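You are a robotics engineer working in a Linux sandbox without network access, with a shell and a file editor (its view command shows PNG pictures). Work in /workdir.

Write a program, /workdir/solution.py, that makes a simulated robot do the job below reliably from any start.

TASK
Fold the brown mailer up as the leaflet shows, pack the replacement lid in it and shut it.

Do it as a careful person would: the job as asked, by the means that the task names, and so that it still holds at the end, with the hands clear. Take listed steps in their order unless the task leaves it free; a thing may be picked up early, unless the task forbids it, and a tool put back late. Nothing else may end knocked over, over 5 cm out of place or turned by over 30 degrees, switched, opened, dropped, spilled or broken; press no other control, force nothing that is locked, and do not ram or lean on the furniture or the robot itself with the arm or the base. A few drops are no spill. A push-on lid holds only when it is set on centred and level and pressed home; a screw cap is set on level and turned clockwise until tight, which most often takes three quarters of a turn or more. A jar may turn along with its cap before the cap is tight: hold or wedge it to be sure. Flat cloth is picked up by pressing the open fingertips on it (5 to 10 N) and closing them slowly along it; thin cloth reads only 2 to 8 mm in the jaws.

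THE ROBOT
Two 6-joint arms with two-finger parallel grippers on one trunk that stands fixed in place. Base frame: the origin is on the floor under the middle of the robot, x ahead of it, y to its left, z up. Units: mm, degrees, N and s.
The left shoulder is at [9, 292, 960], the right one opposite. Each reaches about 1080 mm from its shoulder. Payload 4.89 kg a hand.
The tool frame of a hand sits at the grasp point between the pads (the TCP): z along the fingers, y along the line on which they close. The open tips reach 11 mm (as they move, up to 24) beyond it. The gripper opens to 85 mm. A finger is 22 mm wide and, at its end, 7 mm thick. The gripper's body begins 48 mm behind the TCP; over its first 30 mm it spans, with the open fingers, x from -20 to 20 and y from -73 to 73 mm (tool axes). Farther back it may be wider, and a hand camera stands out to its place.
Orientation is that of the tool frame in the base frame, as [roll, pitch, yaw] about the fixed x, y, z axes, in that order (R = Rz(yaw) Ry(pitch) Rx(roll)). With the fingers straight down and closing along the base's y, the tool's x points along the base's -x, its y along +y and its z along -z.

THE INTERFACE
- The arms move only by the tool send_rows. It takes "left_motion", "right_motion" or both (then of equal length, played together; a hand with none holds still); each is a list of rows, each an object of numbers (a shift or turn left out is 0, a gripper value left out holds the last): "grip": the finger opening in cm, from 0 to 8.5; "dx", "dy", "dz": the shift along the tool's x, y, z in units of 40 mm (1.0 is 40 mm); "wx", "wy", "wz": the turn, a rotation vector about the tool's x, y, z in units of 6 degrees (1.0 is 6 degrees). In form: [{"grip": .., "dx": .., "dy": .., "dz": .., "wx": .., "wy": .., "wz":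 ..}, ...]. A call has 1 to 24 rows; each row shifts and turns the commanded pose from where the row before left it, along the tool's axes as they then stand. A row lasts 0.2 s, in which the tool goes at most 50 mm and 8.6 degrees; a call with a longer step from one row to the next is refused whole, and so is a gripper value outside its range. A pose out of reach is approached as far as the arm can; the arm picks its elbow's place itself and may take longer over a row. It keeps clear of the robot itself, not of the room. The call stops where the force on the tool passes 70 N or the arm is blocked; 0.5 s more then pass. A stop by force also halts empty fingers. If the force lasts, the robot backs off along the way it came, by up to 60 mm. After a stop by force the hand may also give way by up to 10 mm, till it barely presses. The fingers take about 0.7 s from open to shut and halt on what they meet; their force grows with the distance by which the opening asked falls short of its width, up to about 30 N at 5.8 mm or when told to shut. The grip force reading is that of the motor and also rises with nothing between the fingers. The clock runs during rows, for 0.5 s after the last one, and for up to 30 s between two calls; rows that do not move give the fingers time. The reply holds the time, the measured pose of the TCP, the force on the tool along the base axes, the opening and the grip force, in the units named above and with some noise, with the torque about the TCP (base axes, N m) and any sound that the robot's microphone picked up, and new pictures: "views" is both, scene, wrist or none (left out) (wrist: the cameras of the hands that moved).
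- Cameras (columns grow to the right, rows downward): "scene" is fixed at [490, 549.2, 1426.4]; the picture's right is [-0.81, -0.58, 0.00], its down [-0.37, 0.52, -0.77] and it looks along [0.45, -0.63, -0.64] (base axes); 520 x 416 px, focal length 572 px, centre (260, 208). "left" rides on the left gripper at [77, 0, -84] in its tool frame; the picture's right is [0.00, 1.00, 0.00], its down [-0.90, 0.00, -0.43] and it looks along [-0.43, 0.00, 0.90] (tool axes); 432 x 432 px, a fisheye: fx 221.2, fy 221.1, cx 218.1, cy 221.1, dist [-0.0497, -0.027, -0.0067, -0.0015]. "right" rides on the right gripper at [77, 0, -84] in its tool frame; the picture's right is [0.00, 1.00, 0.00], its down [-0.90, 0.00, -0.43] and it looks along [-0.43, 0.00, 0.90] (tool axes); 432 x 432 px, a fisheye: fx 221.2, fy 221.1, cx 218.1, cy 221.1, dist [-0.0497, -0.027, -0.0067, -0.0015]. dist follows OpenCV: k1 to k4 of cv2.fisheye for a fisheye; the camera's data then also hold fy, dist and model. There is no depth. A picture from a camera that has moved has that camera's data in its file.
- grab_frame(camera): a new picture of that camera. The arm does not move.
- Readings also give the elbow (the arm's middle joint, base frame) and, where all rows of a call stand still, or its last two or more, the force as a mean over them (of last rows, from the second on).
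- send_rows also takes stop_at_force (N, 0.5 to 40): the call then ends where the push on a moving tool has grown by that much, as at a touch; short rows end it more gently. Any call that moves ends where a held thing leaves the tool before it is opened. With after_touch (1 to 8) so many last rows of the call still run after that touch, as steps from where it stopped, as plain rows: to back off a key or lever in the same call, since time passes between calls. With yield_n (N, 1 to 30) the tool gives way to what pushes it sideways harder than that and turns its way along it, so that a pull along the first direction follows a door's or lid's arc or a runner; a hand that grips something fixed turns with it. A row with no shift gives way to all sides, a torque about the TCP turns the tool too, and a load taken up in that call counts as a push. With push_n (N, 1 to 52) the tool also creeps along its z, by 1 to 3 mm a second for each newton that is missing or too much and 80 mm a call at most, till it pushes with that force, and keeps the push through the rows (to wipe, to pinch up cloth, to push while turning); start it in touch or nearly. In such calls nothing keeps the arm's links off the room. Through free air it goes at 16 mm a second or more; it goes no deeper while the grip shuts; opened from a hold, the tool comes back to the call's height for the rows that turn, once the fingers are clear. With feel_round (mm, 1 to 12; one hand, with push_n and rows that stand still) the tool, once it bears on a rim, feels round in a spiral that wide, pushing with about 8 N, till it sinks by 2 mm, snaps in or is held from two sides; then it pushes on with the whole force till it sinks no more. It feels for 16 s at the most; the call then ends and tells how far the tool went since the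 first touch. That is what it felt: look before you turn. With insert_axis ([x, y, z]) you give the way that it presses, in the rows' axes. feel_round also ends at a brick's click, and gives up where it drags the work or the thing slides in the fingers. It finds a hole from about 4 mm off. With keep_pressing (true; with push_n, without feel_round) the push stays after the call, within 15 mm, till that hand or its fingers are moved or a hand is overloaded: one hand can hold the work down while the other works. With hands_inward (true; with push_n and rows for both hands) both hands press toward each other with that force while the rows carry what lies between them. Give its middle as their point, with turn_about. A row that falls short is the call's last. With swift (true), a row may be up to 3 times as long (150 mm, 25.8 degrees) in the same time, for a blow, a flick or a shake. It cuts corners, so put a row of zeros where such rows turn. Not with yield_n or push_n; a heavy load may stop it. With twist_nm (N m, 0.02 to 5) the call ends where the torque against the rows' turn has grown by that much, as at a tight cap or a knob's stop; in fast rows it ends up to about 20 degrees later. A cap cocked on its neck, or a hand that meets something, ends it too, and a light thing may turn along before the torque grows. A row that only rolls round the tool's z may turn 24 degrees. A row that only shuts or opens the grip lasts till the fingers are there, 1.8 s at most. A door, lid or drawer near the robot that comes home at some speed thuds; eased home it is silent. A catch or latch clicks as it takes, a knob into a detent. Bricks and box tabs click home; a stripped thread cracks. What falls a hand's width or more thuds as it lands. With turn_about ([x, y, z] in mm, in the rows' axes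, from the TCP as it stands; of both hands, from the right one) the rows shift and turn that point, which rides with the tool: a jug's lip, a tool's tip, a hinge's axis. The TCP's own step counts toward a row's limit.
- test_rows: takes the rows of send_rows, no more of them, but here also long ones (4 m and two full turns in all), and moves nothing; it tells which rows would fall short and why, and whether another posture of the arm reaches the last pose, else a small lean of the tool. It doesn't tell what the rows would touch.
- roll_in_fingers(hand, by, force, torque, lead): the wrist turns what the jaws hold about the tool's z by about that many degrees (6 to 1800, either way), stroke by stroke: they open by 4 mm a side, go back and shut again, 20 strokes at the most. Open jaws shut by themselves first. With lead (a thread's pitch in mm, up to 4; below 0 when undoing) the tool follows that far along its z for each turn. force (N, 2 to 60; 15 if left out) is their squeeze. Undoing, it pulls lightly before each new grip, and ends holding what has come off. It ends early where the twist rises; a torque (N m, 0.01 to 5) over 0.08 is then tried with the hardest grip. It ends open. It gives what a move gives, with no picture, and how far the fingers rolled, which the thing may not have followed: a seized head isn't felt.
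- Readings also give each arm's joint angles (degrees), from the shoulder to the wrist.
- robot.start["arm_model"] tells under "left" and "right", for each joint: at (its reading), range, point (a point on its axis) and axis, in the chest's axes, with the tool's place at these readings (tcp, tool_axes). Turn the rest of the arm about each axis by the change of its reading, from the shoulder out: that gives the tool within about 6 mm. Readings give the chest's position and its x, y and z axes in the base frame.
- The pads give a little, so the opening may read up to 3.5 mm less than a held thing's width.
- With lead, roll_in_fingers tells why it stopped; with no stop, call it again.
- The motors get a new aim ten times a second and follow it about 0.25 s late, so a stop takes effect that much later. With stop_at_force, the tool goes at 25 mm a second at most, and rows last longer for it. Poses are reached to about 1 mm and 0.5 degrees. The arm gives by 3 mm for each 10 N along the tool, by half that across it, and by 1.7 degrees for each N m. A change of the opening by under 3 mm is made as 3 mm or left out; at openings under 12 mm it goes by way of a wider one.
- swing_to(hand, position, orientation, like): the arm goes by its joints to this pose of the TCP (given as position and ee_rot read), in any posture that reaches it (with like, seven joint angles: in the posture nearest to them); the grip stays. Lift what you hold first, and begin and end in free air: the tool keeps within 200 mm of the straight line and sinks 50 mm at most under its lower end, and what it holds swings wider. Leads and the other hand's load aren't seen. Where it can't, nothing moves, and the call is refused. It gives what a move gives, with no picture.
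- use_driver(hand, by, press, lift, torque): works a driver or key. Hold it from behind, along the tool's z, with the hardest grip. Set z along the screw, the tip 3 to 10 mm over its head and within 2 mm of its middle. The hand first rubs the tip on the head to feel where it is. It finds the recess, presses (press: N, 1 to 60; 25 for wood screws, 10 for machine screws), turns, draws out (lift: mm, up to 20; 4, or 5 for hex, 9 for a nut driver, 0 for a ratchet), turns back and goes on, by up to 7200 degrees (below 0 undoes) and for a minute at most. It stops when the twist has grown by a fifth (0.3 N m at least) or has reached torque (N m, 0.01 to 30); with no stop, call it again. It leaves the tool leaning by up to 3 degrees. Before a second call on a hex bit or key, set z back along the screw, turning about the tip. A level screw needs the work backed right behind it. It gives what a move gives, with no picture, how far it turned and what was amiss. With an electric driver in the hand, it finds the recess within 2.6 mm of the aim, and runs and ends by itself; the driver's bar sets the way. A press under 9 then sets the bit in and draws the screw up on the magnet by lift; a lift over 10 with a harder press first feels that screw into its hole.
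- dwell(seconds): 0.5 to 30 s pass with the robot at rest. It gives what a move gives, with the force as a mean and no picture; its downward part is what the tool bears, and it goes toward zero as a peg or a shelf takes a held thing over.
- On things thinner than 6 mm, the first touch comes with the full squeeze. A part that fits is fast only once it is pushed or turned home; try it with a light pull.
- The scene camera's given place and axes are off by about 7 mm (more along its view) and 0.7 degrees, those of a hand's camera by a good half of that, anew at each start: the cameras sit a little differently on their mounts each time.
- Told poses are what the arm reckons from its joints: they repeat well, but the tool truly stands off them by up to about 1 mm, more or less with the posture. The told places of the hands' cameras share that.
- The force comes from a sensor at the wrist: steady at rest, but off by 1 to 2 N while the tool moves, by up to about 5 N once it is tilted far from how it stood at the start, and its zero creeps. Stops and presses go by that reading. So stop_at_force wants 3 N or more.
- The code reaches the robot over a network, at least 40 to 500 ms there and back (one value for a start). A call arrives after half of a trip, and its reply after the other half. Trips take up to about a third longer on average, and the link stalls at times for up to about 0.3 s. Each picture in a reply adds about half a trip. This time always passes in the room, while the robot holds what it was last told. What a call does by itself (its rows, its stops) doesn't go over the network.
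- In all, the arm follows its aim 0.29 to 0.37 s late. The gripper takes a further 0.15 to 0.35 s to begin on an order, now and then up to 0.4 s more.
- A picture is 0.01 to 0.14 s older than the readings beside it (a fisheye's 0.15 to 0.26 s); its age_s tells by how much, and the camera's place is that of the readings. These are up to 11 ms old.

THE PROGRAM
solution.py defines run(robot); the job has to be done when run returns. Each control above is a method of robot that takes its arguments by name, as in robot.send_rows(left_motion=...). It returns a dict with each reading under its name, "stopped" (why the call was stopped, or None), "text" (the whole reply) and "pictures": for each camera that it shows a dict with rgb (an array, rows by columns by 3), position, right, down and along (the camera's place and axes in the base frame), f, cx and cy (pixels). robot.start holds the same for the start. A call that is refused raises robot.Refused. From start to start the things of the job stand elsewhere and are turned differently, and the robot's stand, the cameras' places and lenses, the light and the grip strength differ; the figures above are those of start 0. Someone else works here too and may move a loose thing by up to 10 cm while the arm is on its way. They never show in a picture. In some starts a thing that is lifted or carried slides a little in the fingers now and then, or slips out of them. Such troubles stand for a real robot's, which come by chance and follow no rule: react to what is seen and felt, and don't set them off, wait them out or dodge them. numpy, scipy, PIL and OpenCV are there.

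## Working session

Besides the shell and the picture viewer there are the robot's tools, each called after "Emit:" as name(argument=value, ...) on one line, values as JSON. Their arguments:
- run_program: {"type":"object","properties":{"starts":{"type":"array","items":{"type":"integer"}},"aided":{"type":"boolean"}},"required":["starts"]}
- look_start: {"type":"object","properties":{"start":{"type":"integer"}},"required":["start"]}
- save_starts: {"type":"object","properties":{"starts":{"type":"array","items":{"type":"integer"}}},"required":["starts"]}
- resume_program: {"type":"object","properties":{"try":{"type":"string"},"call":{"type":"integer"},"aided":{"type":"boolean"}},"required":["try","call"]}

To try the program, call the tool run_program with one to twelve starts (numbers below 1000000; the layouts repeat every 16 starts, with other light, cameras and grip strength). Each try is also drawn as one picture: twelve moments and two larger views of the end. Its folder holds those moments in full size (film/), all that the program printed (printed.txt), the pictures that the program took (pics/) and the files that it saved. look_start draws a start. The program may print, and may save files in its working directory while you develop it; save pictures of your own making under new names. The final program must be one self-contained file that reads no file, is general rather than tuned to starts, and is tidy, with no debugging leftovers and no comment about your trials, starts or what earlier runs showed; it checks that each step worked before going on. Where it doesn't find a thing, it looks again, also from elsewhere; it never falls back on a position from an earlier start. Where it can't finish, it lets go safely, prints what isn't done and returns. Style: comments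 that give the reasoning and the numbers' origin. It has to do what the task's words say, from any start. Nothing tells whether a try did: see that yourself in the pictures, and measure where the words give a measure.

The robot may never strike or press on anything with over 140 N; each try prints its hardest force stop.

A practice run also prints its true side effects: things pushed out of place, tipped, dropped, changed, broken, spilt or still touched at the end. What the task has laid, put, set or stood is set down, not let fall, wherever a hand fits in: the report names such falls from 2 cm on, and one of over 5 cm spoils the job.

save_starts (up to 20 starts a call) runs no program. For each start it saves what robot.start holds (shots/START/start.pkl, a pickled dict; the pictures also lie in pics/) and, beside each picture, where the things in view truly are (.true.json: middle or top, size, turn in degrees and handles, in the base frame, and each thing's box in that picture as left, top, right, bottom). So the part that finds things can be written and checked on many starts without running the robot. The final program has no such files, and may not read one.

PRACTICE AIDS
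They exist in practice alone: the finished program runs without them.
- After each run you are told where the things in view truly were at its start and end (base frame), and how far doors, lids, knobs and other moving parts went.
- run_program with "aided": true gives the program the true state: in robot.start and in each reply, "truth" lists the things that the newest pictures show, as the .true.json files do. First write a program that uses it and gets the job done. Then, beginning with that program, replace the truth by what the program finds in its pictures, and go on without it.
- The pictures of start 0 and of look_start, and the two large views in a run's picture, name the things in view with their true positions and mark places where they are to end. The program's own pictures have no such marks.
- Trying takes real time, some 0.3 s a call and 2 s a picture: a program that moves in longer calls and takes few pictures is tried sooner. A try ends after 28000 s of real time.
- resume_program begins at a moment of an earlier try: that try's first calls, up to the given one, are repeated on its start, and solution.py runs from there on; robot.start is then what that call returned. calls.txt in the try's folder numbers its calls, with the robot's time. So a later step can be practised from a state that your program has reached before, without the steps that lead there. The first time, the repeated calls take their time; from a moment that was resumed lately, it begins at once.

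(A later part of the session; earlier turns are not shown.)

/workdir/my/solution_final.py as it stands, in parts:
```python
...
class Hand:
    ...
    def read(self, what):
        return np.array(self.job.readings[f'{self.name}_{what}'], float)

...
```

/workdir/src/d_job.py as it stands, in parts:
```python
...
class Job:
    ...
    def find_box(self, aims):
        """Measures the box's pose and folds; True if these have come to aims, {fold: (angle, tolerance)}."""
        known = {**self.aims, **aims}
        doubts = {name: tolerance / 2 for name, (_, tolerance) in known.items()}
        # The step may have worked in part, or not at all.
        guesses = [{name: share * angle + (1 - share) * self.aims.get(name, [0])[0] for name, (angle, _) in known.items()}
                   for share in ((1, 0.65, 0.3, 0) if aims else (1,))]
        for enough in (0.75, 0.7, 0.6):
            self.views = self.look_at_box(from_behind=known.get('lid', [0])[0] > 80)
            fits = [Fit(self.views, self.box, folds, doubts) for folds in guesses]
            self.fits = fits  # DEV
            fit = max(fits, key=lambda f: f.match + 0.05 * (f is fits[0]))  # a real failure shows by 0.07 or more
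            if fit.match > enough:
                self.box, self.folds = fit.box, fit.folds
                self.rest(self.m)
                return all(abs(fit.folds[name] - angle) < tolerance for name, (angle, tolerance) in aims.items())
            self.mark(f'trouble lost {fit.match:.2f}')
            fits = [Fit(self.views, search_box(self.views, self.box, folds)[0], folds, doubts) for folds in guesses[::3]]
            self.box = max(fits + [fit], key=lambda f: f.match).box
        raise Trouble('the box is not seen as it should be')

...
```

```bash
cd /workdir && sed -n 1340,1646p my/solution_final.py
```

```text
                    break
                tip, R, _ = pad(1, 96.5, z, 0, width - 2)
                hand.work([(tip, R, max(width - 6, 0))] * 4, 3, 2)
            hand.work([pad(-1, 87, 20, -2, 24), pad(-1, 87, 29, -2, 24)], 2)
            if self.clicks < 2:  # the inner pad alone wipes down the wall, and so draws the tabs into their slots
                hand.bear(side * X, 12, 16)
                hand.shift(-19 * Z, 2)
            hand.work([pad(-1, 80, 12, 0, 24), pad(-1, 78, 80, 0, 24)], 12)
            R = leaning(-6, side * X, -Y)
            for y in (0, -28, 28):
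                hand.travel((vec(side * 86, y, 82), R, 0), (vec(side * 86, y, 70), R))
                hand.feel(-14 * Z, 3)
                hand.bear(-Z, 18, 14)
                hand.shift(25 * Z)
                if self.clicks != 1:
                    break
            hand.travel(waiting)
            if self.clicks >= 2:
                break
        else:
            raise Trouble('the tabs of a side wall did not click home')
        if second:
            self.let_go_wall(-s)
        else:
            self.let_go_base(-s)
        self.rest(s)

    def fold_wing(self, side):
        """One finger sweeps the wing round, the other comes behind the lid, and the jaws squeeze the two together."""
        s = self.worker(side)
        hand, (Q, t) = self.hands[s], placed('lid', {'back': 89, 'lid': -6})

        def pose(angle, behind=None, out=0):
            """The front pad's leading corner is 40 mm out on the wing, 52 mm above the lid's crease."""
            lean = np.radians(np.interp(angle, [20, 110], [25, 47]))  # the palm has to pass the lid's edge
            along = -vec(side * np.sin(lean), np.cos(lean), 0)  # in the flat blank's axes
            inward = vec(-side * np.cos(lean), np.sin(lean), 0)
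            R = Q @ np.column_stack([inward, np.cross(along, inward), along])
            x, z = turn(Z, angle)[:2, :2] @ [40, -CARD / 2] + [WING_X + out, CARD / 2]
            width = 54 if behind is None else z + behind
            return Q @ (vec(side * x, LID_Y + 52, z - width / 2) - 11 * inward) + t, R, width

        waiting = vec(side * 200, 80, 250), leaning(15, side * X, -side * X), 54
        hand.travel(waiting)
        self.steady_base(-s, -side * 12)
        start = pose(-45)
        hand.travel((start[0] + vec(side * 40, 0, 70), *start[1:]), start)
        hand.work([pose(a) for a in steps(-45, 45, 10)], 6)
        hand.work([pose(a) for a in steps(45, 92, 10)], 6)
        squeeze = [pose(*p) for p in ((100, 6), (112, 2), (125, 1), (138, 0), (150, 0), (161, 0))]
        hand.work(squeeze, 4)
        self.note(self.robot.dwell(seconds=9))
        hand.work([pose(125, 3), pose(100, 8), pose(75), pose(60, out=30)], 8)
        hand.travel(waiting)
        self.let_go_base(-s)
        self.rest(s)

    def fold_flap(self):
        """Pinches the flap from above and folds it; the lid leans back meanwhile, as the hand cannot turn that far."""
        m, hand = self.m, self.near

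        def pose(lid, flap, width, above=24):
            Q, t = placed('flap', {'back': 89, 'lid': lid, 'flap': flap})
            R = Q @ np.column_stack([m * X, np.cross(-Y, m * X), -Y])
            return Q @ vec(m * 40, FLAP_Y + above, CARD / 2) + t, R, width

        waiting = pose(-6, 3, 60, 95)
        hand.travel(waiting)
        self.grip_wall(-m, -m)
        hand.travel(pose(-6, self.folds['flap'], 60, 95), pose(-6, self.folds['flap'], 60))
        hand.work([pose(-6, 3, 0)] * 2)
        if not 1 < hand.read('gripper_width') < 5:
            raise Trouble('the flap is not between the fingers')
        hand.work([pose(-6 - 60 * k, 3 + 113 * k, 0) for k in steps(0, 1, 0.08)], 6)
        self.note(self.robot.dwell(seconds=9))
        hand.work([pose(-66 + 74 * k, 116 - 70 * k, 0) for k in steps(0, 1, 0.08)], 6)
        self.note(self.robot.dwell(seconds=8))  # just past upright, the lid forgets that it was bent back
        hand.work([pose(-2, 54, 0), pose(-2, 54, 40), pose(-2, 54, 40, 80)], 10)
        hand.travel(waiting)
        inward = SHUTTING_DEPTH - self.box_on_bench()[1]
        self.far.work([(self.far.tip + inward * Y, self.far.axes)] * 2, 4)
        self.box = self.box.moved(0, inward)
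        self.let_go_wall(-m)
        self.rest(m)

    def packed(self):
        """Whether the last pictures show the lid in the box; until it has been lifted, white there is only glare."""
        return self.item_lifted and min(item_in_box(view, self.box) for view in self.views) > 0.5

    def pack_item(self):
        R = leaning(ITEM_LEAN, -Y, -Y)
        for tries in range(6):
            if self.packed():
                return
            s = self.find_item()
            if s is None and self.item_felt_in:  # glare may also hide it; it was felt going down, and is nowhere else
                return
            if s is None:
                raise Trouble('the replacement lid was not found')
            hand, side = self.hands[s], np.sign(self.box.into(self.item.origin)[0])
            if s != self.m:  # leaning inward keeps the far arm's forearm off the wall
                angles = -60, -75, -45, -90, -30, -105, -15, 0
            elif side != s:  # leaning outward lifts the wrist of an arm that reaches across the box over the flap
                angles = 30, 15, 45, 0, 60, -15, 75, -30, 90, -45, -60
            else:
                angles = 0, 15, -15, 30, -30, -45, -60, -75, -90
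            held = self.take_item(s, [turn(Z, -self.m * a) @ -Y for a in angles], 8 + 8 * tries)
            if held is not None:
                # It is carried low, and over the table all the way; it comes in from the side, in front of the wing.
                (x, y, z), place, self.item_lifted = hand.tip, vec(0, -1, CARD) - R @ held, True
                rise, passing = (14, R) if side == s else (23, leaning(0, Y, -Y))
                beside = vec(side * np.clip(abs(x), 200, 280), y, z + rise)
                way = [(vec(x, y, z + rise), hand.axes), (beside, hand.axes), (beside, passing),
                       (vec(side * 190, -10, z + rise), passing), (place + vec(side * 180, -15, 76), R)]
                if hand.follow(way, 15, 5, carrying=True):
                    self.carry_item(s, [])
                elif self.box_in_place(s):
                    inward = (side * 145, -43, 76), (0, -43, 76), (0, -12, 74), (0, -5, 45), (0, 0, 14)
                    self.item_felt_in = self.carry_item(s, [(place + p, R) for p in inward], ITEM_WIDTH + 14, vec(0, -60, 130))
                else:
                    self.carry_item(s, way[::-1])
            self.rest(s)
            self.find_box({})
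            self.reseat_box()
        if not self.packed():
            raise Trouble('the replacement lid could not be put in the box')

    def lid_pose(self, ajar, flap, on_flap=0.0):
        """The point of the outer face that far along the flap from its crease, with the lid ajar by that angle."""
        return on_panel('flap', {'back': 90, 'lid': 90 - ajar, 'flap': flap}, 0, FLAP_Y + on_flap, 0)

    def lower_lid(self):
        """Brings the lid down with the flap outside, so that it stays half shut.

        The fingertips bear on the flap next to its crease, so steeply that the box neither slides nor tips.
        """
        hand, R = self.near, leaning(0, Y, -Y)

        def pose(ajar):
            """The tips' front edge is on the flap; when that has come level, they cover the ridge."""
            edge, ridge = self.lid_pose(ajar, 62, 12.5), self.lid_pose(ajar, 0)
            return vec(0, min(edge[1] + 10, ridge[1] + (-2 if ajar < 62 else 9)), max(edge[2], ridge[2] + 1)), R

        first = pose(104)[0]
        hand.travel((first + 100 * Z, R, 0))
        self.confirm_box(self.m)
        hand.travel((first + 15 * Z, R))
        hand.work([pose(a) for a in steps(104, 60, 5)], 5)
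        hand.work([pose(a) for a in steps(60, 5, 5)], 5)
        self.note(self.robot.dwell(seconds=9))
        hand.work([pose(a) for a in steps(5, 55, 8)], 6)
        hand.shift(60 * Z, 20)

    def tuck_flap(self):
        """One hand backs the box; the edge of the other's front pad curls the flap in over the front wall."""
        m, back, front = self.m, self.near, self.far
        R = leaning(18, vec(m * 0.82, 0.57, 0), m * X)  # leaning aside keeps its elbow off the other wrist
        points = finger_points(0) @ R.T
        stop = vec(0, BACK_Y - 1, 46) - min(points[points[:, 2] < 14], key=lambda p: p[1])
        around = [(stop + vec(m * 30, 30, 160), R), (stop + 20 * Y + 20 * Z, R), (stop + 8 * Y, R), (stop, R)]
        back.travel(around[0])
        self.confirm_box(m)
        back.travel(*around[1:])
        R = leaning(25, -Y, -Y)

        def pose(ajar, flap):
            """The backstop has pushed the box 2 mm forward, and its back wall in by a degree."""
            folds = {'back': 91, 'lid': 89 - ajar, 'flap': flap}
            return on_panel('flap', folds, 0, FLAP_Y + 32, 0) - 2 * Y + 11 * R[:, 0], R

        def on_lid(ajar):
            return on_panel('lid', {'back': 90, 'lid': 90 - ajar}, 0, FLAP_Y - 8, 0) - 10 * R[:, 0], R

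        aside = vec(-m * 150, -110, 190), R, 36
        front.travel(aside)
        ajar, flap = 89 - self.folds['lid'], self.folds['flap']
        if flap < 85:  # else it is inside already
            # The pads stick where they first touch, so they come in square to the flap as it stands.
            first = pose(ajar, flap - 25)
            front.travel((first[0] + vec(-m * 90, -20, 10), R), first)
            front.work([pose(*p) for p in ((ajar, flap), (35, max(flap, 63)), (33, 76), (32, 86), (32, 97), (31, 110))], 2.5)
            # Its edge passes the wall's top at 28 degrees ajar.  Only friction draws it down from there, which holds
            # best while the flap is still being bent; then it is let out against the wall.
            front.work([pose(*p) for p in ((27, 117), (23, 114), (19, 106))], 2.5)
            front.shift(-30 * Y, 4)
        # This way round, the fingers also clear a flap that has sprung out again.
        front.work([(vec(0, -92, 148), R), (vec(0, -25, 141), R), on_lid(40)], 20)
        front.work([on_lid(a) for a in steps(40, 5, 5)], 5)
        front.feel(-18 * Z, 4)
        front.bear(-Z, 6, 10)
        self.note(self.robot.dwell(seconds=9))
        front.shift(15 * Z, 3)
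        front.work([(front.tip + vec(0, -10, 80), R), aside], 30)
        self.rest(-m)
        back.travel(*around[::-1])
        self.rest(m)

    # ------------------------------------------------------------ the whole

    def plan(self):
        """The leaflet's steps: (what, method, arguments, {fold: (angle that it should leave, tolerance)})."""
        m = self.m

        def sides(part, angle, tolerance, which=(-1, 1)):
            return {(part, s): (angle, tolerance) for s in which}

        def ears(s, wall):
            return {**sides('front ear', 89, 25, [s]), **sides('back ear', 89, 25, [s]), 'front': wall, 'back': wall}

        def rolled(s):
            return {('outer', s): (90, 5), ('top', s): (95, 8), ('inner', s): (85, 8), 'front': (89.5, 4), 'back': (89.5, 4)}

        return [
            ('raising the back wall', self.raise_back, [],
             {'back': (88, 12), 'lid': (-9, 16), 'flap': (3, 20), **sides('back ear', -22, 25)}),
            ('raising the front wall', self.raise_front, [], {'front': (88, 12), **sides('front ear', -22, 25)}),
            ('folding the first ears in', self.fold_ears, [-m, False], ears(-m, (81, 16))),
            ('folding the other ears in', self.fold_ears, [m, True], ears(m, (89, 8))),
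            *[('raising a side wall', self.raise_side, [s], sides('outer', 46, 14, [s])) for s in (m, -m)],
            *[('rolling a side wall in', self.roll_side, [s, s == m], rolled(s)) for s in (-m, m)],
            *[('folding a wing', self.fold_wing, [s], sides('wing', 95, 16, [s])) for s in (-m, m)],
            ('folding the tuck flap', self.fold_flap, [], {'lid': (-5, 16), 'flap': (54, 16)}),
            ('packing the replacement lid', self.pack_item, [], {}),
            ('lowering the lid', self.lower_lid, [], {'lid': (50, 14), 'flap': (66, 20)}),
            ('tucking the flap in', self.tuck_flap, [], {'lid': (91, 6), 'flap': (88, 20)}),
        ]

    def back_off(self):
        """Lets go of the card and draws both hands back along their fingers."""
        for hand in self.hands.values():
            width = float(hand.read('gripper_width'))
            if width > hand.opening + 1:
                hand.grip(min(width + 20, 85))
        for s, hand in self.hands.items():
            hand.sync()
            if hand.tip[2] < 200:
                clear = hand.tip - 140 * hand.axes[:, 2]
                hand.follow([(clear, hand.axes), (vec(*clear[:2], max(clear[2], 230)), hand.axes)], 10)
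            if self.bench:
                self.rest(s)

    def prepare(self):
        """Brings the blank to the bench, and the replacement lid out of its way."""
        self.park_item()
        self.place_blank()
        if self.park_item():
            self.place_blank()

    def reseat_box(self):
        """Puts a box that has strayed back on the bench: the flat blank by pushes, later on by its front wall."""
        depth = SHUTTING_DEPTH * (self.aims.get('flap', [0])[0] > 30)
        for _ in range(3):
            x, y, yaw = self.box_on_bench() - [0, depth, 0]
            if abs(x) < 35 and abs(y) + 2.4 * abs(yaw) < (40 if ('outer', -self.m) in self.aims else 18):
                return
            if max(self.folds.get('back', 0), self.folds.get('flap', 0)) < 10:
                self.prepare()
            elif 'front' in self.aims and self.folds['lid'] < 20:
                hand, R = self.near, leaning(0, Y, self.m * X)
                tip = on_panel('front', self.folds, self.m * 40, FRONT_Y - 24)
                hand.travel((tip + 150 * Z, R, 30), (tip + 50 * Z, R))
                if not hand.feel(-50 * Z, 4):
                    hand.work([(tip, R, 0)] * 2)
                    self.box = self.bench.moved(0, depth)
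                    hand.work([(tip, R)] * 2, 5, 2)
                hand.work([(hand.tip, R, 30), (hand.tip + 150 * Z, R)], 20)
            else:
                return
            self.find_box({})

    def carry_out(self, what, step, how, aims):
        """Does a step, and does it again unless the pictures then show its folds at their aims."""
        for _ in range(4):
            try:
                self.reseat_box()
                step(*how)
                done = self.find_box(aims)
            except Trouble as trouble:
                print(f'While {what}: {trouble}.')
                self.back_off()
                # Ears and the packing do not show in the box's outline, so they are done again in any case.
                done = self.find_box(aims) and step not in (self.fold_ears, self.pack_item)
            if done:
                return self.aims.update(aims)
            print(f'{what.capitalize()} has not worked yet.')
        raise Trouble('it failed four times')

    def finish(self):
        self.to_do = ['bringing the blank to the edge of the table'] + [what for what, *_ in self.plan()]
        self.survey()
        self.prepare()
        self.match_arms()
        for step in self.plan():
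            del self.to_do[0]
            self.carry_out(*step)


def run(robot):
    job = Job(robot)
    try:
        job.finish()
    except Exception as trouble:  # whatever it was, the hands have to let go
        print(f'Stopped: {trouble}.  Not done: {"; ".join(job.to_do)}.')
        try:
            job.back_off()
        except (Trouble, robot.Refused) as trouble:
            print(f'The hands may not be clear: {trouble}.')
```

```bash
cd /workdir && cp -r src my/src_121 && sed -i 's/# a real failure shows by 0.07 or more/# near ties go to the step having worked/' src/d_job.py && ./build x && (python -m pyflakes solution.py 2>&1 | head; python - <<'E'
import ast,re
src=open('solution.py').read()
t=ast.parse(src)
names=[n.name for n in ast.walk(t) if isinstance(n,(ast.FunctionDef,ast.ClassDef))]
for n in set(names):
    if len(re.findall(r'\b'+n+r'\b',src))<2: print('unused def',n)
for n in t.body:
    if isinstance(n,ast.Assign):
        for x in ast.walk(n.targets[0]):
            if isinstance(x,ast.Name) and len(re.findall(r'\b'+x.id+r'\b',src))<2: print('unused const',x.id)
for f in ast.walk(t):
    if isinstance(f,ast.FunctionDef):
        st={x.id for x in ast.walk(f) if isinstance(x,ast.Name) and isinstance(x.ctx,ast.Store)}|{a.arg for a in f.args.args}
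        ld={x.id for x in ast.walk(f) if isinstance(x,ast.Name) and isinstance(x.ctx,ast.Load)}
        u=st-ld-{'_','self'}
        if u: print(f.name,u)
for a in set(re.findall(r'self\.(\w+)',src)):
    if len(re.findall(r'\.'+a+r'\b',src))<2 and a not in names: print('attr once',a)
E
grep -n -i "open(\|pickle\|truth\|DEV\|mark(" solution.py)
```

```text
1646 lines; longest 128
python3.13: No module named pyflakes
unused def run
```

Emit:
run_program(starts=[304,305,306,307,308,309,310,311], aided=false)

```text
start 304: the program ran to its end; ended at 1767 s after 852 calls; force stops 0; side effects: none; picture: runs/122_start304/film.png
truly, at the start (base frame, mm): brown mailer middle [783.0, -115.0, 741.0], turned -50.0 degrees; replacement lid middle [722.0, -381.0, 756.0], turned 53.0 degrees; brown mailer inside top [786.0, -112.0, 743.0], turned -50.0 degrees; brown mailer left inner wall middle [664.0, 29.0, 741.0], turned to 0.0 degrees (shut 90.0, open 0.0); brown mailer left wall top middle [685.0, 4.0, 741.0], turned to 0.0 degrees (shut 90.0, open 0.0); brown mailer left outer wall middle [705.0, -21.0, 741.0], turned to -0.0 degrees (shut 90.0, open 0.0); brown mailer left front ear middle [645.0, -80.0, 741.0], turned to -0.0 degrees (shut 90.0, open 0.0); brown mailer left back ear middle [775.0, 27.0, 741.0], turned to 0.0 degrees (shut 90.0, open 0.0); brown mailer left lid wing middle [849.0, 73.0, 741.0], turned to 0.0 degrees (shut 90.0, open 0.0); brown mailer front wall middle [718.0, -169.0, 741.0], turned to 0.0 degrees (shut 90.0, open 0.0); brown mailer back wall middle [849.0, -60.0, 741.0], turned to -0.0 degrees (shut 90.0, open 0.0); brown mailer right front ear middle [792.0, -257.0, 741.0], turned to -0.0 degrees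 (shut 90.0, open 0.0); brown mailer lid middle [914.0, -7.0, 741.0], turned to -0.0 degrees (shut 90.0, open 0.0); brown mailer right outer wall middle [861.0, -209.0, 741.0], turned to -0.0 degrees (shut 90.0, open 0.0); brown mailer tuck flap middle [976.0, 44.0, 741.0], turned to -0.0 degrees (shut 90.0, open 0.0); brown mailer right wall top middle [882.0, -234.0, 741.0], turned to 0.0 degrees (shut 90.0, open 0.0)
truly, at the end (base frame, mm): brown mailer left wall top middle [698.0, 328.0, 799.0], turned to 93.3 degrees (shut 90.0, open 0.0); brown mailer left outer wall middle [698.0, 331.0, 771.0], turned to 89.5 degrees (shut 90.0, open 0.0); brown mailer left inner wall middle [698.0, 324.0, 771.0], turned to 86.0 degrees (shut 90.0, open 0.0); brown mailer lid middle [700.0, 237.0, 797.0], turned to 91.5 degrees (shut 90.0, open 0.0); brown mailer front wall middle [643.0, 236.0, 770.0], turned to 89.5 degrees (shut 90.0, open 0.0)
truly, parts that move: brown mailer left inner wall turns from 90 (shut) to 0 (open) degrees: 0 at the start, 0 to 109.2 on the way, 86 at the end; brown mailer left wall top turns from 90 (shut) to 0 (open) degrees: 0 at the start, -0.1 to 99.2 on the way, 93.3 at the end; brown mailer left outer wall turns from 90 (shut) to 0 (open) degrees: -0 at the start, -0 to 90.4 on the way, 89.5 at the end; brown mailer left front ear turns from 90 (shut) to 0 (open) degrees: -0 at the start, -28 to 146.4 on the way, 89.5 at the end; brown mailer left back ear turns from 90 (shut) to 0 (open) degrees: 0 at the start, -46.3 to 149.1 on the way, 89.5 at the end; brown mailer left lid wing turns from 90 (shut) to 0 (open) degrees: 0 at the start, 0 to 158.8 on the way, 94.5 at the end; brown mailer front wall turns from 90 (shut) to 0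 (open) degrees: 0 at the start, 0 to 147 on the way, 89.5 at the end; brown mailer back wall turns from 90 (shut) to 0 (open) degrees: -0 at the start, -0 to 151.4 on the way, 90.9 at the end

start 305: the program ran to its end; ended at 1796 s after 857 calls; force stops 0; side effects: none; picture: runs/122_start305/film.png
truly, at the start (base frame, mm): brown mailer middle [730.0, -118.0, 741.0], turned -74.0 degrees; replacement lid middle [732.0, -416.0, 756.0], turned -124.0 degrees; brown mailer inside top [734.0, -117.0, 743.0], turned -74.0 degrees; brown mailer left front ear middle [618.0, -30.0, 741.0], turned to -0.0 degrees (shut 90.0, open 0.0); brown mailer left inner wall middle [679.0, 62.0, 741.0], turned to 0.0 degrees (shut 90.0, open 0.0); brown mailer left wall top middle [688.0, 31.0, 741.0], turned to 0.0 degrees (shut 90.0, open 0.0); brown mailer left outer wall middle [697.0, 0.0, 741.0], turned to -0.0 degrees (shut 90.0, open 0.0); brown mailer front wall middle [648.0, -141.0, 741.0], turned to 0.0 degrees (shut 90.0, open 0.0); brown mailer left back ear middle [780.0, 16.0, 741.0], turned to 0.0 degrees (shut 90.0, open 0.0); brown mailer back wall middle [812.0, -94.0, 741.0], turned to -0.0 degrees (shut 90.0, open 0.0); brown mailer right front ear middle [680.0, -251.0, 741.0], turned to -0.0 degrees (shut 90.0, open 0.0); brown mailer left lid wing middle [866.0, 28.0, 741.0], turned to 0.0 degrees (shut 90.0, open 0.0); brown mailer right outer wall middle [763.0, -236.0, 741.0], turned to -0.0 degrees (shut 90.0, open 0.0)
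truly, at the end (base frame, mm): brown mailer left wall top middle [692.0, 336.0, 799.0], turned to 93.2 degrees (shut 90.0, open 0.0); brown mailer left outer wall middle [692.0, 339.0, 771.0], turned to 89.5 degrees (shut 90.0, open 0.0); brown mailer left inner wall middle [692.0, 332.0, 771.0], turned to 86.1 degrees (shut 90.0, open 0.0); brown mailer left lid wing middle [693.0, 325.0, 776.0], turned to 95.6 degrees (shut 90.0, open 0.0); brown mailer lid middle [694.0, 245.0, 797.0], turned to 91.5 degrees (shut 90.0, open 0.0); brown mailer front wall middle [637.0, 245.0, 770.0], turned to 89.5 degrees (shut 90.0, open 0.0); brown mailer tuck flap middle [640.0, 245.0, 769.0], turned to 88.0 degrees (shut 90.0, open 0.0)
truly, parts that move: brown mailer left front ear turns from 90 (shut) to 0 (open) degrees: -0 at the start, -27.9 to 150.3 on the way, 89.5 at the end; brown mailer left inner wall turns from 90 (shut) to 0 (open) degrees: 0 at the start, 0 to 109.9 on the way, 86.1 at the end; brown mailer left wall top turns from 90 (shut) to 0 (open) degrees: 0 at the start, -0.1 to 99.1 on the way, 93.2 at the end; brown mailer left outer wall turns from 90 (shut) to 0 (open) degrees: -0 at the start, -0 to 90.4 on the way, 89.5 at the end; brown mailer front wall turns from 90 (shut) to 0 (open) degrees: 0 at the start, 0 to 146.9 on the way, 89.5 at the end; brown mailer left back ear turns from 90 (shut) to 0 (open) degrees: 0 at the start, -53.3 to 149.2 on the way, 89.5 at the end; brown mailer back wall turns from 90 (shut) to 0 (open) degrees: -0 at the start, -0 to 153.3 on the way, 90.9 at the end; brown mailer right front ear turns from 90 (shut) to 0 (open) degrees: -0 at the start, -27.9 to 148.4 on the way, 89.5 at the end

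start 306: the program ran to its end; ended at 1631 s after 788 calls; force stops 0; side effects: none; picture: runs/122_start306/film.png
truly, at the start (base frame, mm): brown mailer middle [704.0, 99.0, 741.0], turned -82.0 degrees; replacement lid middle [779.0, -208.0, 756.0], turned -92.0 degrees; brown mailer inside top [708.0, 100.0, 743.0], turned -82.0 degrees; brown mailer right inner wall middle [730.0, -86.0, 741.0], turned to 0.0 degrees (shut 90.0, open 0.0); brown mailer right wall top middle [726.0, -54.0, 741.0], turned to 0.0 degrees (shut 90.0, open 0.0); brown mailer right outer wall middle [721.0, -22.0, 741.0], turned to -0.0 degrees (shut 90.0, open 0.0); brown mailer right front ear middle [637.0, -26.0, 741.0], turned to -0.0 degrees (shut 90.0, open 0.0); brown mailer left inner wall middle [678.0, 284.0, 741.0], turned to 0.0 degrees (shut 90.0, open 0.0); brown mailer left wall top middle [682.0, 253.0, 741.0], turned to 0.0 degrees (shut 90.0, open 0.0); brown mailer left outer wall middle [687.0, 221.0, 741.0], turned to -0.0 degrees (shut 90.0, open 0.0); brown mailer right back ear middle [803.0, -3.0, 741.0], turned to 0.0 degrees (shut 90.0, open 0.0); brown mailer left front ear middle [604.0, 201.0, 741.0], turned to -0.0 degrees (shut 90.0, open 0.0); brown mailer left back ear middle [771.0, 225.0, 741.0], turned to 0.0 degrees (shut 90.0, open 0.0); brown mailer left lid wing middle [858.0, 225.0, 741.0], turned to 0.0 degrees (shut 90.0, open 0.0); brown mailer right lid wing middle [887.0, 21.0, 741.0], turned to 0.0 degrees (shut 90.0, open 0.0); brown mailer front wall middle [619.0, 87.0, 741.0], turned to 0.0 degrees (shut 90.0, open 0.0)
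truly, at the end (base frame, mm): brown mailer left wall top middle [694.0, 333.0, 799.0], turned to 92.8 degrees (shut 90.0, open 0.0); brown mailer left outer wall middle [694.0, 336.0, 771.0], turned to 89.5 degrees (shut 90.0, open 0.0); brown mailer left inner wall middle [694.0, 329.0, 771.0], turned to 86.4 degrees (shut 90.0, open 0.0); brown mailer left lid wing middle [694.0, 323.0, 776.0], turned to 95.4 degrees (shut 90.0, open 0.0); brown mailer lid middle [695.0, 243.0, 797.0], turned to 91.5 degrees (shut 90.0, open 0.0); brown mailer front wall middle [638.0, 242.0, 770.0], turned to 89.5 degrees (shut 90.0, open 0.0); brown mailer tuck flap middle [641.0, 242.0, 769.0], turned to 88.0 degrees (shut 90.0, open 0.0)
truly, parts that move: brown mailer right inner wall turns from 90 (shut) to 0 (open) degrees: 0 at the start, 0 to 108 on the way, 89 at the end; brown mailer right wall top turns from 90 (shut) to 0 (open) degrees: 0 at the start, 0 to 98.8 on the way, 90.3 at the end; brown mailer right outer wall turns from 90 (shut) to 0 (open) degrees: -0 at the start, -0 to 90.4 on the way, 89.5 at the end; brown mailer right front ear turns from 90 (shut) to 0 (open) degrees: -0 at the start, -42.8 to 148.2 on the way, 89.5 at the end; brown mailer left inner wall turns from 90 (shut) to 0 (open) degrees: 0 at the start, 0 to 108.6 on the way, 86.4 at the end; brown mailer left wall top turns from 90 (shut) to 0 (open) degrees: 0 at the start, -0.1 to 99.2 on the way, 92.8 at the end; brown mailer left outer wall turns from 90 (shut) to 0 (open) degrees: -0 at the start, -0 to 90.4 on the way, 89.5 at the end; brown mailer right back ear turns from 90 (shut) to 0 (open) degrees: 0 at the start, -53.1 to 153.2 on the way, 89.5 at the end

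start 307: the program ran to its end; ended at 1747 s after 841 calls; force stops 0; side effects: none; picture: runs/122_start307/film.png
truly, at the start (base frame, mm): brown mailer middle [598.0, 566.0, 741.0], turned 8.0 degrees; replacement lid middle [691.0, 350.0, 756.0], turned 157.0 degrees; brown mailer inside top [597.0, 570.0, 743.0], turned 8.0 degrees; brown mailer left wall top middle [444.0, 544.0, 741.0], turned to 0.0 degrees (shut 90.0, open 0.0); brown mailer left inner wall middle [413.0, 540.0, 741.0], turned to 0.0 degrees (shut 90.0, open 0.0); brown mailer left outer wall middle [476.0, 549.0, 741.0], turned to -0.0 degrees (shut 90.0, open 0.0); brown mailer left back ear middle [472.0, 633.0, 741.0], turned to 0.0 degrees (shut 90.0, open 0.0); brown mailer left front ear middle [496.0, 467.0, 741.0], turned to -0.0 degrees (shut 90.0, open 0.0); brown mailer left lid wing middle [471.0, 720.0, 741.0], turned to 0.0 degrees (shut 90.0, open 0.0); brown mailer back wall middle [586.0, 651.0, 741.0], turned to -0.0 degrees (shut 90.0, open 0.0); brown mailer front wall middle [610.0, 482.0, 741.0], turned to 0.0 degrees (shut 90.0, open 0.0); brown mailer lid middle [574.0, 734.0, 741.0], turned to -0.0 degrees (shut 90.0, open 0.0); brown mailer right outer wall middle [719.0, 584.0, 741.0], turned to -0.0 degrees (shut 90.0, open 0.0); brown mailer right back ear middle [699.0, 666.0, 741.0], turned to 0.0 degrees (shut 90.0, open 0.0); brown mailer tuck flap middle [562.0, 814.0, 741.0], turned to -0.0 degrees (shut 90.0, open 0.0); brown mailer right front ear middle [723.0, 499.0, 741.0], turned to -0.0 degrees (shut 90.0, open 0.0)
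truly, at the end (base frame, mm): brown mailer left wall top middle [577.0, 475.0, 799.0], turned to 92.4 degrees (shut 90.0, open 0.0); brown mailer left outer wall middle [575.0, 477.0, 771.0], turned to 89.5 degrees (shut 90.0, open 0.0); brown mailer left lid wing middle [584.0, 468.0, 776.0], turned to 95.0 degrees (shut 90.0, open 0.0); brown mailer left inner wall middle [580.0, 472.0, 771.0], turned to 86.9 degrees (shut 90.0, open 0.0); brown mailer lid middle [641.0, 411.0, 797.0], turned to 91.5 degrees (shut 90.0, open 0.0); brown mailer back wall middle [680.0, 450.0, 771.0], turned to 90.9 degrees (shut 90.0, open 0.0); brown mailer front wall middle [600.0, 370.0, 770.0], turned to 89.5 degrees (shut 90.0, open 0.0); brown mailer right wall top middle [704.0, 346.0, 799.0], turned to 91.5 degrees (shut 90.0, open 0.0)
truly, parts that move: brown mailer left wall top turns from 90 (shut) to 0 (open) degrees: 0 at the start, -0.1 to 99 on the way, 92.4 at the end; brown mailer left inner wall turns from 90 (shut) to 0 (open) degrees: 0 at the start, 0 to 101.7 on the way, 86.9 at the end; brown mailer left outer wall turns from 90 (shut) to 0 (open) degrees: -0 at the start, -0 to 90.4 on the way, 89.5 at the end; brown mailer left back ear turns from 90 (shut) to 0 (open) degrees: 0 at the start, -50.7 to 146.4 on the way, 89.5 at the end; brown mailer left front ear turns from 90 (shut) to 0 (open) degrees: -0 at the start, -39.8 to 148.8 on the way, 89.5 at the end; brown mailer left lid wing turns from 90 (shut) to 0 (open) degrees: 0 at the start, 0 to 161.3 on the way, 95 at the end; brown mailer back wall turns from 90 (shut) to 0 (open) degrees: -0 at the start, -0 to 152.5 on the way, 90.9 at the end; brown mailer front wall turns from 90 (shut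) to 0 (open) degrees: 0 at the start, 0 to 149.6 on the way, 89.5 at the end

start 308: the program ran to its end; ended at 1646 s after 842 calls; force stops 0; side effects: none; picture: runs/122_start308/film.png
truly, at the start (base frame, mm): brown mailer middle [565.0, 548.0, 741.0], turned -54.0 degrees; replacement lid middle [840.0, 288.0, 756.0], turned -168.0 degrees; brown mailer inside top [568.0, 551.0, 743.0], turned -54.0 degrees; brown mailer left wall top middle [475.0, 674.0, 741.0], turned to 0.0 degrees (shut 90.0, open 0.0); brown mailer left outer wall middle [494.0, 648.0, 741.0], turned to -0.0 degrees (shut 90.0, open 0.0); brown mailer left front ear middle [430.0, 592.0, 741.0], turned to -0.0 degrees (shut 90.0, open 0.0); brown mailer left inner wall middle [456.0, 700.0, 741.0], turned to 0.0 degrees (shut 90.0, open 0.0); brown mailer left back ear middle [567.0, 691.0, 741.0], turned to 0.0 degrees (shut 90.0, open 0.0); brown mailer front wall middle [496.0, 499.0, 741.0], turned to 0.0 degrees (shut 90.0, open 0.0); brown mailer back wall middle [635.0, 598.0, 741.0], turned to -0.0 degrees (shut 90.0, open 0.0); brown mailer left lid wing middle [643.0, 731.0, 741.0], turned to 0.0 degrees (shut 90.0, open 0.0); brown mailer lid middle [703.0, 647.0, 741.0], turned to -0.0 degrees (shut 90.0, open 0.0); brown mailer right front ear middle [564.0, 406.0, 741.0], turned to -0.0 degrees (shut 90.0, open 0.0); brown mailer right outer wall middle [636.0, 449.0, 741.0], turned to -0.0 degrees (shut 90.0, open 0.0); brown mailer right back ear middle [700.0, 504.0, 741.0], turned to 0.0 degrees (shut 90.0, open 0.0); brown mailer right wall top middle [655.0, 422.0, 741.0], turned to 0.0 degrees (shut 90.0, open 0.0)
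truly, at the end (base frame, mm): brown mailer left wall top middle [539.0, 445.0, 799.0], turned to 92.6 degrees (shut 90.0, open 0.0); brown mailer left outer wall middle [537.0, 447.0, 771.0], turned to 89.5 degrees (shut 90.0, open 0.0); brown mailer left lid wing middle [547.0, 439.0, 776.0], turned to 94.0 degrees (shut 90.0, open 0.0); brown mailer left inner wall middle [542.0, 443.0, 771.0], turned to 86.7 degrees (shut 90.0, open 0.0); brown mailer lid middle [605.0, 383.0, 797.0], turned to 91.5 degrees (shut 90.0, open 0.0); brown mailer back wall middle [643.0, 423.0, 771.0], turned to 90.9 degrees (shut 90.0, open 0.0); brown mailer front wall middle [565.0, 342.0, 770.0], turned to 89.5 degrees (shut 90.0, open 0.0); leaflet middle [797.0, 844.0, 873.0], turned -40.0 degrees; brown mailer right wall top middle [670.0, 320.0, 800.0], turned to 87.7 degrees (shut 90.0, open 0.0); brown mailer right inner wall middle [667.0, 323.0, 771.0], turned to 91.6 degrees (shut 90.0, open 0.0); brown mailer right outer wall middle [672.0, 318.0, 771.0], turned to 89.5 degrees (shut 90.0, open 0.0)
truly, parts that move: brown mailer left wall top turns from 90 (shut) to 0 (open) degrees: 0 at the start, 0 to 99.5 on the way, 92.6 at the end; brown mailer left outer wall turns from 90 (shut) to 0 (open) degrees: -0 at the start, -0 to 90.4 on the way, 89.5 at the end; brown mailer left front ear turns from 90 (shut) to 0 (open) degrees: -0 at the start, -39.8 to 149.2 on the way, 89.5 at the end; brown mailer left inner wall turns from 90 (shut) to 0 (open) degrees: 0 at the start, 0 to 109.9 on the way, 86.7 at the end; brown mailer left back ear turns from 90 (shut) to 0 (open) degrees: 0 at the start, -48.4 to 152.2 on the way, 89.5 at the end; brown mailer front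 wall turns from 90 (shut) to 0 (open) degrees: 0 at the start, -0.8 to 149.5 on the way, 89.5 at the end; brown mailer back wall turns from 90 (shut) to 0 (open) degrees: -0 at the start, -0.1 to 151.9 on the way, 90.9 at the end; brown mailer left lid wing turns from 90 (shut) to 0 (open) degrees: 0 at the start, 0 to 160.1 on the way, 94 at the end

start 309: the program ran to its end; ended at 1798 s after 841 calls; force stops 0; side effects: none; picture: runs/122_start309/film.png
truly, at the start (base frame, mm): brown mailer middle [488.0, 555.0, 741.0], turned -51.0 degrees; replacement lid middle [680.0, 354.0, 756.0], turned 130.0 degrees; brown mailer inside top [491.0, 557.0, 743.0], turned -51.0 degrees; brown mailer front wall middle [422.0, 501.0, 741.0], turned to -0.0 degrees (shut 90.0, open 0.0); brown mailer left front ear middle [350.0, 590.0, 741.0], turned to -0.0 degrees (shut 90.0, open 0.0); brown mailer left outer wall middle [410.0, 649.0, 741.0], turned to -0.0 degrees (shut 90.0, open 0.0); brown mailer right front ear middle [495.0, 412.0, 741.0], turned to -0.0 degrees (shut 90.0, open 0.0); brown mailer left wall top middle [390.0, 675.0, 741.0], turned to 0.0 degrees (shut 90.0, open 0.0); brown mailer right outer wall middle [565.0, 460.0, 741.0], turned to -0.0 degrees (shut 90.0, open 0.0); brown mailer back wall middle [554.0, 609.0, 741.0], turned to -0.0 degrees (shut 90.0, open 0.0); brown mailer left inner wall middle [369.0, 699.0, 741.0], turned to 0.0 degrees (shut 90.0, open 0.0); brown mailer left back ear middle [480.0, 697.0, 741.0], turned to 0.0 degrees (shut 90.0, open 0.0); brown mailer right wall top middle [586.0, 435.0, 741.0], turned to 0.0 degrees (shut 90.0, open 0.0); brown mailer right back ear middle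 [625.0, 519.0, 741.0], turned to 0.0 degrees (shut 90.0, open 0.0); brown mailer right inner wall middle [606.0, 410.0, 741.0], turned to 0.0 degrees (shut 90.0, open 0.0); brown mailer lid middle [619.0, 662.0, 741.0], turned to -0.0 degrees (shut 90.0, open 0.0)
truly, at the end (base frame, mm): brown mailer left wall top middle [571.0, 472.0, 799.0], turned to 91.7 degrees (shut 90.0, open 0.0); brown mailer left outer wall middle [569.0, 474.0, 771.0], turned to 89.5 degrees (shut 90.0, open 0.0); brown mailer left lid wing middle [579.0, 466.0, 776.0], turned to 95.4 degrees (shut 90.0, open 0.0); brown mailer left inner wall middle [574.0, 469.0, 771.0], turned to 87.6 degrees (shut 90.0, open 0.0); brown mailer lid middle [639.0, 413.0, 797.0], turned to 91.5 degrees (shut 90.0, open 0.0); brown mailer back wall middle [676.0, 454.0, 771.0], turned to 90.9 degrees (shut 90.0, open 0.0); brown mailer front wall middle [601.0, 370.0, 770.0], turned to 89.5 degrees (shut 90.0, open 0.0); leaflet middle [778.0, 915.0, 873.0], turned -26.0 degrees; brown mailer right wall top middle [707.0, 353.0, 799.0], turned to 90.8 degrees (shut 90.0, open 0.0)
truly, parts that move: brown mailer front wall turns from 90 (shut) to 0 (open) degrees: -0 at the start, -0.7 to 148 on the way, 89.5 at the end; brown mailer left front ear turns from 90 (shut) to 0 (open) degrees: -0 at the start, -32.9 to 150.4 on the way, 89.5 at the end; brown mailer left outer wall turns from 90 (shut) to 0 (open) degrees: -0 at the start, -0 to 90.4 on the way, 89.5 at the end; brown mailer right front ear turns from 90 (shut) to 0 (open) degrees: -0 at the start, -32.9 to 153.8 on the way, 89.5 at the end; brown mailer left wall top turns from 90 (shut) to 0 (open) degrees: 0 at the start, 0 to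 98.9 on the way, 91.7 at the end; brown mailer right outer wall turns from 90 (shut) to 0 (open) degrees: -0 at the start, -0 to 90.4 on the way, 89.5 at the end; brown mailer back wall turns from 90 (shut) to 0 (open) degrees: -0 at the start, -0.1 to 152.7 on the way, 90.9 at the end; brown mailer left inner wall turns from 90 (shut) to 0 (open) degrees: 0 at the start, -0.1 to 110.1 on the way, 87.6 at the end

start 310: the program ran to its end; ended at 1951 s after 812 calls; force stops 0; side effects: none; picture: runs/122_start310/film.png
truly, at the start (base frame, mm): brown mailer middle [805.0, -14.0, 741.0], turned 178.0 degrees; replacement lid middle [827.0, -349.0, 756.0], turned 179.0 degrees; brown mailer inside top [804.0, -18.0, 743.0], turned 178.0 degrees; brown mailer right inner wall middle [618.0, -6.0, 741.0], turned to 0.0 degrees (shut 90.0, open 0.0); brown mailer right front ear middle [693.0, 75.0, 741.0], turned to -0.0 degrees (shut 90.0, open 0.0); brown mailer right wall top middle [650.0, -8.0, 741.0], turned to -0.0 degrees (shut 90.0, open 0.0); brown mailer right outer wall middle [682.0, -9.0, 741.0], turned to 0.0 degrees (shut 90.0, open 0.0); brown mailer tuck flap middle [795.0, -263.0, 741.0], turned to -0.0 degrees (shut 90.0, open 0.0); brown mailer right lid wing middle [695.0, -180.0, 741.0], turned to 0.0 degrees (shut 90.0, open 0.0); brown mailer right back ear middle [687.0, -93.0, 741.0], turned to 0.0 degrees (shut 90.0, open 0.0); brown mailer front wall middle [808.0, 71.0, 741.0], turned to -0.0 degrees (shut 90.0, open 0.0); brown mailer lid middle [798.0, -183.0, 741.0], turned to -0.0 degrees (shut 90.0, open 0.0); brown mailer back wall middle [801.0, -99.0, 741.0], turned to -0.0 degrees (shut 90.0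, open 0.0); brown mailer left lid wing middle [901.0, -188.0, 741.0], turned to 0.0 degrees (shut 90.0, open 0.0); brown mailer left front ear middle [923.0, 66.0, 741.0], turned to -0.0 degrees (shut 90.0, open 0.0)
truly, at the end (base frame, mm): brown mailer left wall top middle [695.0, 332.0, 799.0], turned to 93.3 degrees (shut 90.0, open 0.0); brown mailer left outer wall middle [695.0, 336.0, 771.0], turned to 89.5 degrees (shut 90.0, open 0.0); brown mailer left inner wall middle [695.0, 329.0, 771.0], turned to 86.0 degrees (shut 90.0, open 0.0); brown mailer lid middle [695.0, 242.0, 797.0], turned to 91.5 degrees (shut 90.0, open 0.0); brown mailer front wall middle [638.0, 242.0, 770.0], turned to 89.5 degrees (shut 90.0, open 0.0)
truly, parts that move: brown mailer right inner wall turns from 90 (shut) to 0 (open) degrees: 0 at the start, 0 to 108.6 on the way, 89.4 at the end; brown mailer right front ear turns from 90 (shut) to 0 (open) degrees: -0 at the start, -31 to 148.3 on the way, 89.5 at the end; brown mailer right wall top turns from 90 (shut) to 0 (open) degrees: -0 at the start, -0 to 99 on the way, 89.9 at the end; brown mailer right outer wall turns from 90 (shut) to 0 (open) degrees: 0 at the start, 0 to 90.4 on the way, 89.5 at the end; brown mailer tuck flap turns from 90 (shut) to 0 (open) degrees: -0 at the start, -22.6 to 113.3 on the way, 88 at the end; brown mailer right lid wing turns from 90 (shut) to 0 (open) degrees: 0 at the start, 0 to 161.3 on the way, 96.2 at the end; brown mailer right back ear turns from 90 (shut) to 0 (open) degrees: 0 at the start, -52.8 to 153.2 on the way, 89.5 at the end; brown mailer front wall turns from 90 (shut) to 0 (open) degrees: -0 at the start, -0 to 147.7 on the way, 89.5 at the end

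start 311: the program ran to its end; ended at 1740 s after 884 calls; force stops 0; side effects: none; picture: runs/122_start311/film.png
truly, at the start (base frame, mm): brown mailer middle [534.0, 653.0, 741.0], turned -2.0 degrees; replacement lid middle [800.0, 258.0, 756.0], turned 1.0 degrees; brown mailer inside top [534.0, 657.0, 743.0], turned -2.0 degrees; brown mailer left back ear middle [422.0, 741.0, 741.0], turned to 0.0 degrees (shut 90.0, open 0.0); brown mailer left inner wall middle [347.0, 660.0, 741.0], turned to 0.0 degrees (shut 90.0, open 0.0); brown mailer left lid wing middle [437.0, 827.0, 741.0], turned to 0.0 degrees (shut 90.0, open 0.0); brown mailer left wall top middle [379.0, 659.0, 741.0], turned to 0.0 degrees (shut 90.0, open 0.0); brown mailer left outer wall middle [411.0, 657.0, 741.0], turned to -0.0 degrees (shut 90.0, open 0.0); brown mailer back wall middle [537.0, 738.0, 741.0], turned to -0.0 degrees (shut 90.0, open 0.0); brown mailer lid middle [540.0, 822.0, 741.0], turned to -0.0 degrees (shut 90.0, open 0.0); brown mailer left front ear middle [416.0, 573.0, 741.0], turned to -0.0 degrees (shut 90.0, open 0.0); brown mailer tuck flap middle [543.0, 902.0, 741.0], turned to -0.0 degrees (shut 90.0, open 0.0); brown mailer front wall middle [531.0, 568.0, 741.0], turned to 0.0 degrees (shut 90.0, open 0.0); brown mailer right lid wing middle [644.0, 819.0, 741.0], turned to 0.0 degrees (shut 90.0, open 0.0)
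truly, at the end (base frame, mm): brown mailer left wall top middle [575.0, 478.0, 799.0], turned to 92.5 degrees (shut 90.0, open 0.0); brown mailer left outer wall middle [573.0, 480.0, 771.0], turned to 89.5 degrees (shut 90.0, open 0.0); brown mailer left inner wall middle [578.0, 475.0, 771.0], turned to 86.8 degrees (shut 90.0, open 0.0); brown mailer lid middle [640.0, 415.0, 797.0], turned to 91.5 degrees (shut 90.0, open 0.0); brown mailer back wall middle [679.0, 455.0, 771.0], turned to 90.9 degrees (shut 90.0, open 0.0); brown mailer front wall middle [600.0, 374.0, 770.0], turned to 89.5 degrees (shut 90.0, open 0.0); brown mailer right wall top middle [704.0, 351.0, 800.0], turned to 87.9 degrees (shut 90.0, open 0.0)
truly, parts that move: brown mailer left back ear turns from 90 (shut) to 0 (open) degrees: 0 at the start, -48.7 to 151.5 on the way, 89.5 at the end; brown mailer left inner wall turns from 90 (shut) to 0 (open) degrees: 0 at the start, 0 to 109.6 on the way, 86.8 at the end; brown mailer left lid wing turns from 90 (shut) to 0 (open) degrees: 0 at the start, 0 to 161.3 on the way, 95.8 at the end; brown mailer left wall top turns from 90 (shut) to 0 (open) degrees: 0 at the start, 0 to 99.6 on the way, 92.5 at the end; brown mailer left outer wall turns from 90 (shut) to 0 (open) degrees: -0 at the start, -0 to 90.4 on the way, 89.5 at the end; brown mailer back wall turns from 90 (shut) to 0 (open) degrees: -0 at the start, -0 to 152 on the way, 90.9 at the end; brown mailer lid turns from 90 (shut) to 0 (open) degrees: -0 at the start, -62 to 91.5 on the way, 91.5 at the end; brown mailer left front ear turns from 90 (shut) to 0 (open) degrees: -0 at the start, -44.1 to 149.6 on the way, 89.5 at the end
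```

```bash
cd /workdir && for d in runs/122_start*; do echo "== $d"; cat $d/printed.txt; ls $d | tr '\n' ' '; echo; ls $d/film | tr '\n' ' '; echo; grep -c . $d/calls.txt; grep -i -c "thud\|left the tool" $d/calls.txt; done; head -5 runs/122_start304/calls.txt
```

```text
== runs/122_start304
calls.txt film film.png pics printed.txt solution.py 
00_0s.png 01_48s.png 02_100s.png 03_171s.png 04_263s.png 05_413s.png 06_669s.png 07_833s.png 08_1033s.png 09_1271s.png 10_1507s.png 11_1767s.png 
852
0
== runs/122_start305
calls.txt film film.png pics printed.txt solution.py 
00_0s.png 01_47s.png 02_101s.png 03_174s.png 04_272s.png 05_420s.png 06_646s.png 07_804s.png 08_990s.png 09_1220s.png 10_1480s.png 11_1796s.png 
857
0
== runs/122_start306
calls.txt film film.png pics printed.txt solution.py 
00_0s.png 01_49s.png 02_100s.png 03_158s.png 04_251s.png 05_392s.png 06_605s.png 07_749s.png 08_927s.png 09_1150s.png 10_1394s.png 11_1631s.png 
788
0
== runs/122_start307
calls.txt film film.png pics printed.txt solution.py 
00_0s.png 01_49s.png 02_97s.png 03_172s.png 04_260s.png 05_402s.png 06_623s.png 07_780s.png 08_964s.png 09_1189s.png 10_1469s.png 11_1747s.png 
841
0
== runs/122_start308
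calls.txt film film.png pics printed.txt solution.py 
00_0s.png 01_51s.png 02_99s.png 03_163s.png 04_248s.png 05_381s.png 06_595s.png 07_736s.png 08_907s.png 09_1120s.png 10_1386s.png 11_1646s.png 
842
0
== runs/122_start309
calls.txt film film.png pics printed.txt solution.py 
00_0s.png 01_46s.png 02_98s.png 03_173s.png 04_265s.png 05_414s.png 06_669s.png 07_826s.png 08_1019s.png 09_1253s.png 10_1547s.png 11_1798s.png 
841
0
== runs/122_start310
calls.txt film film.png pics printed.txt solution.py 
00_0s.png 01_50s.png 02_103s.png 03_180s.png 04_276s.png 05_426s.png 06_696s.png 07_865s.png 08_1075s.png 09_1327s.png 10_1636s.png 11_1951s.png 
812
0
== runs/122_start311
calls.txt film film.png pics printed.txt solution.py 
00_0s.png 01_44s.png 02_106s.png 03_178s.png 04_265s.png 05_393s.png 06_597s.png 07_741s.png 08_916s.png 09_1127s.png 10_1467s.png 11_1740s.png 
884
0
1 3.0 s send_rows
2 4.2 s send_rows
3 5.4 s send_rows
4 7.6 s send_rows
5 9.2 s dwell
```

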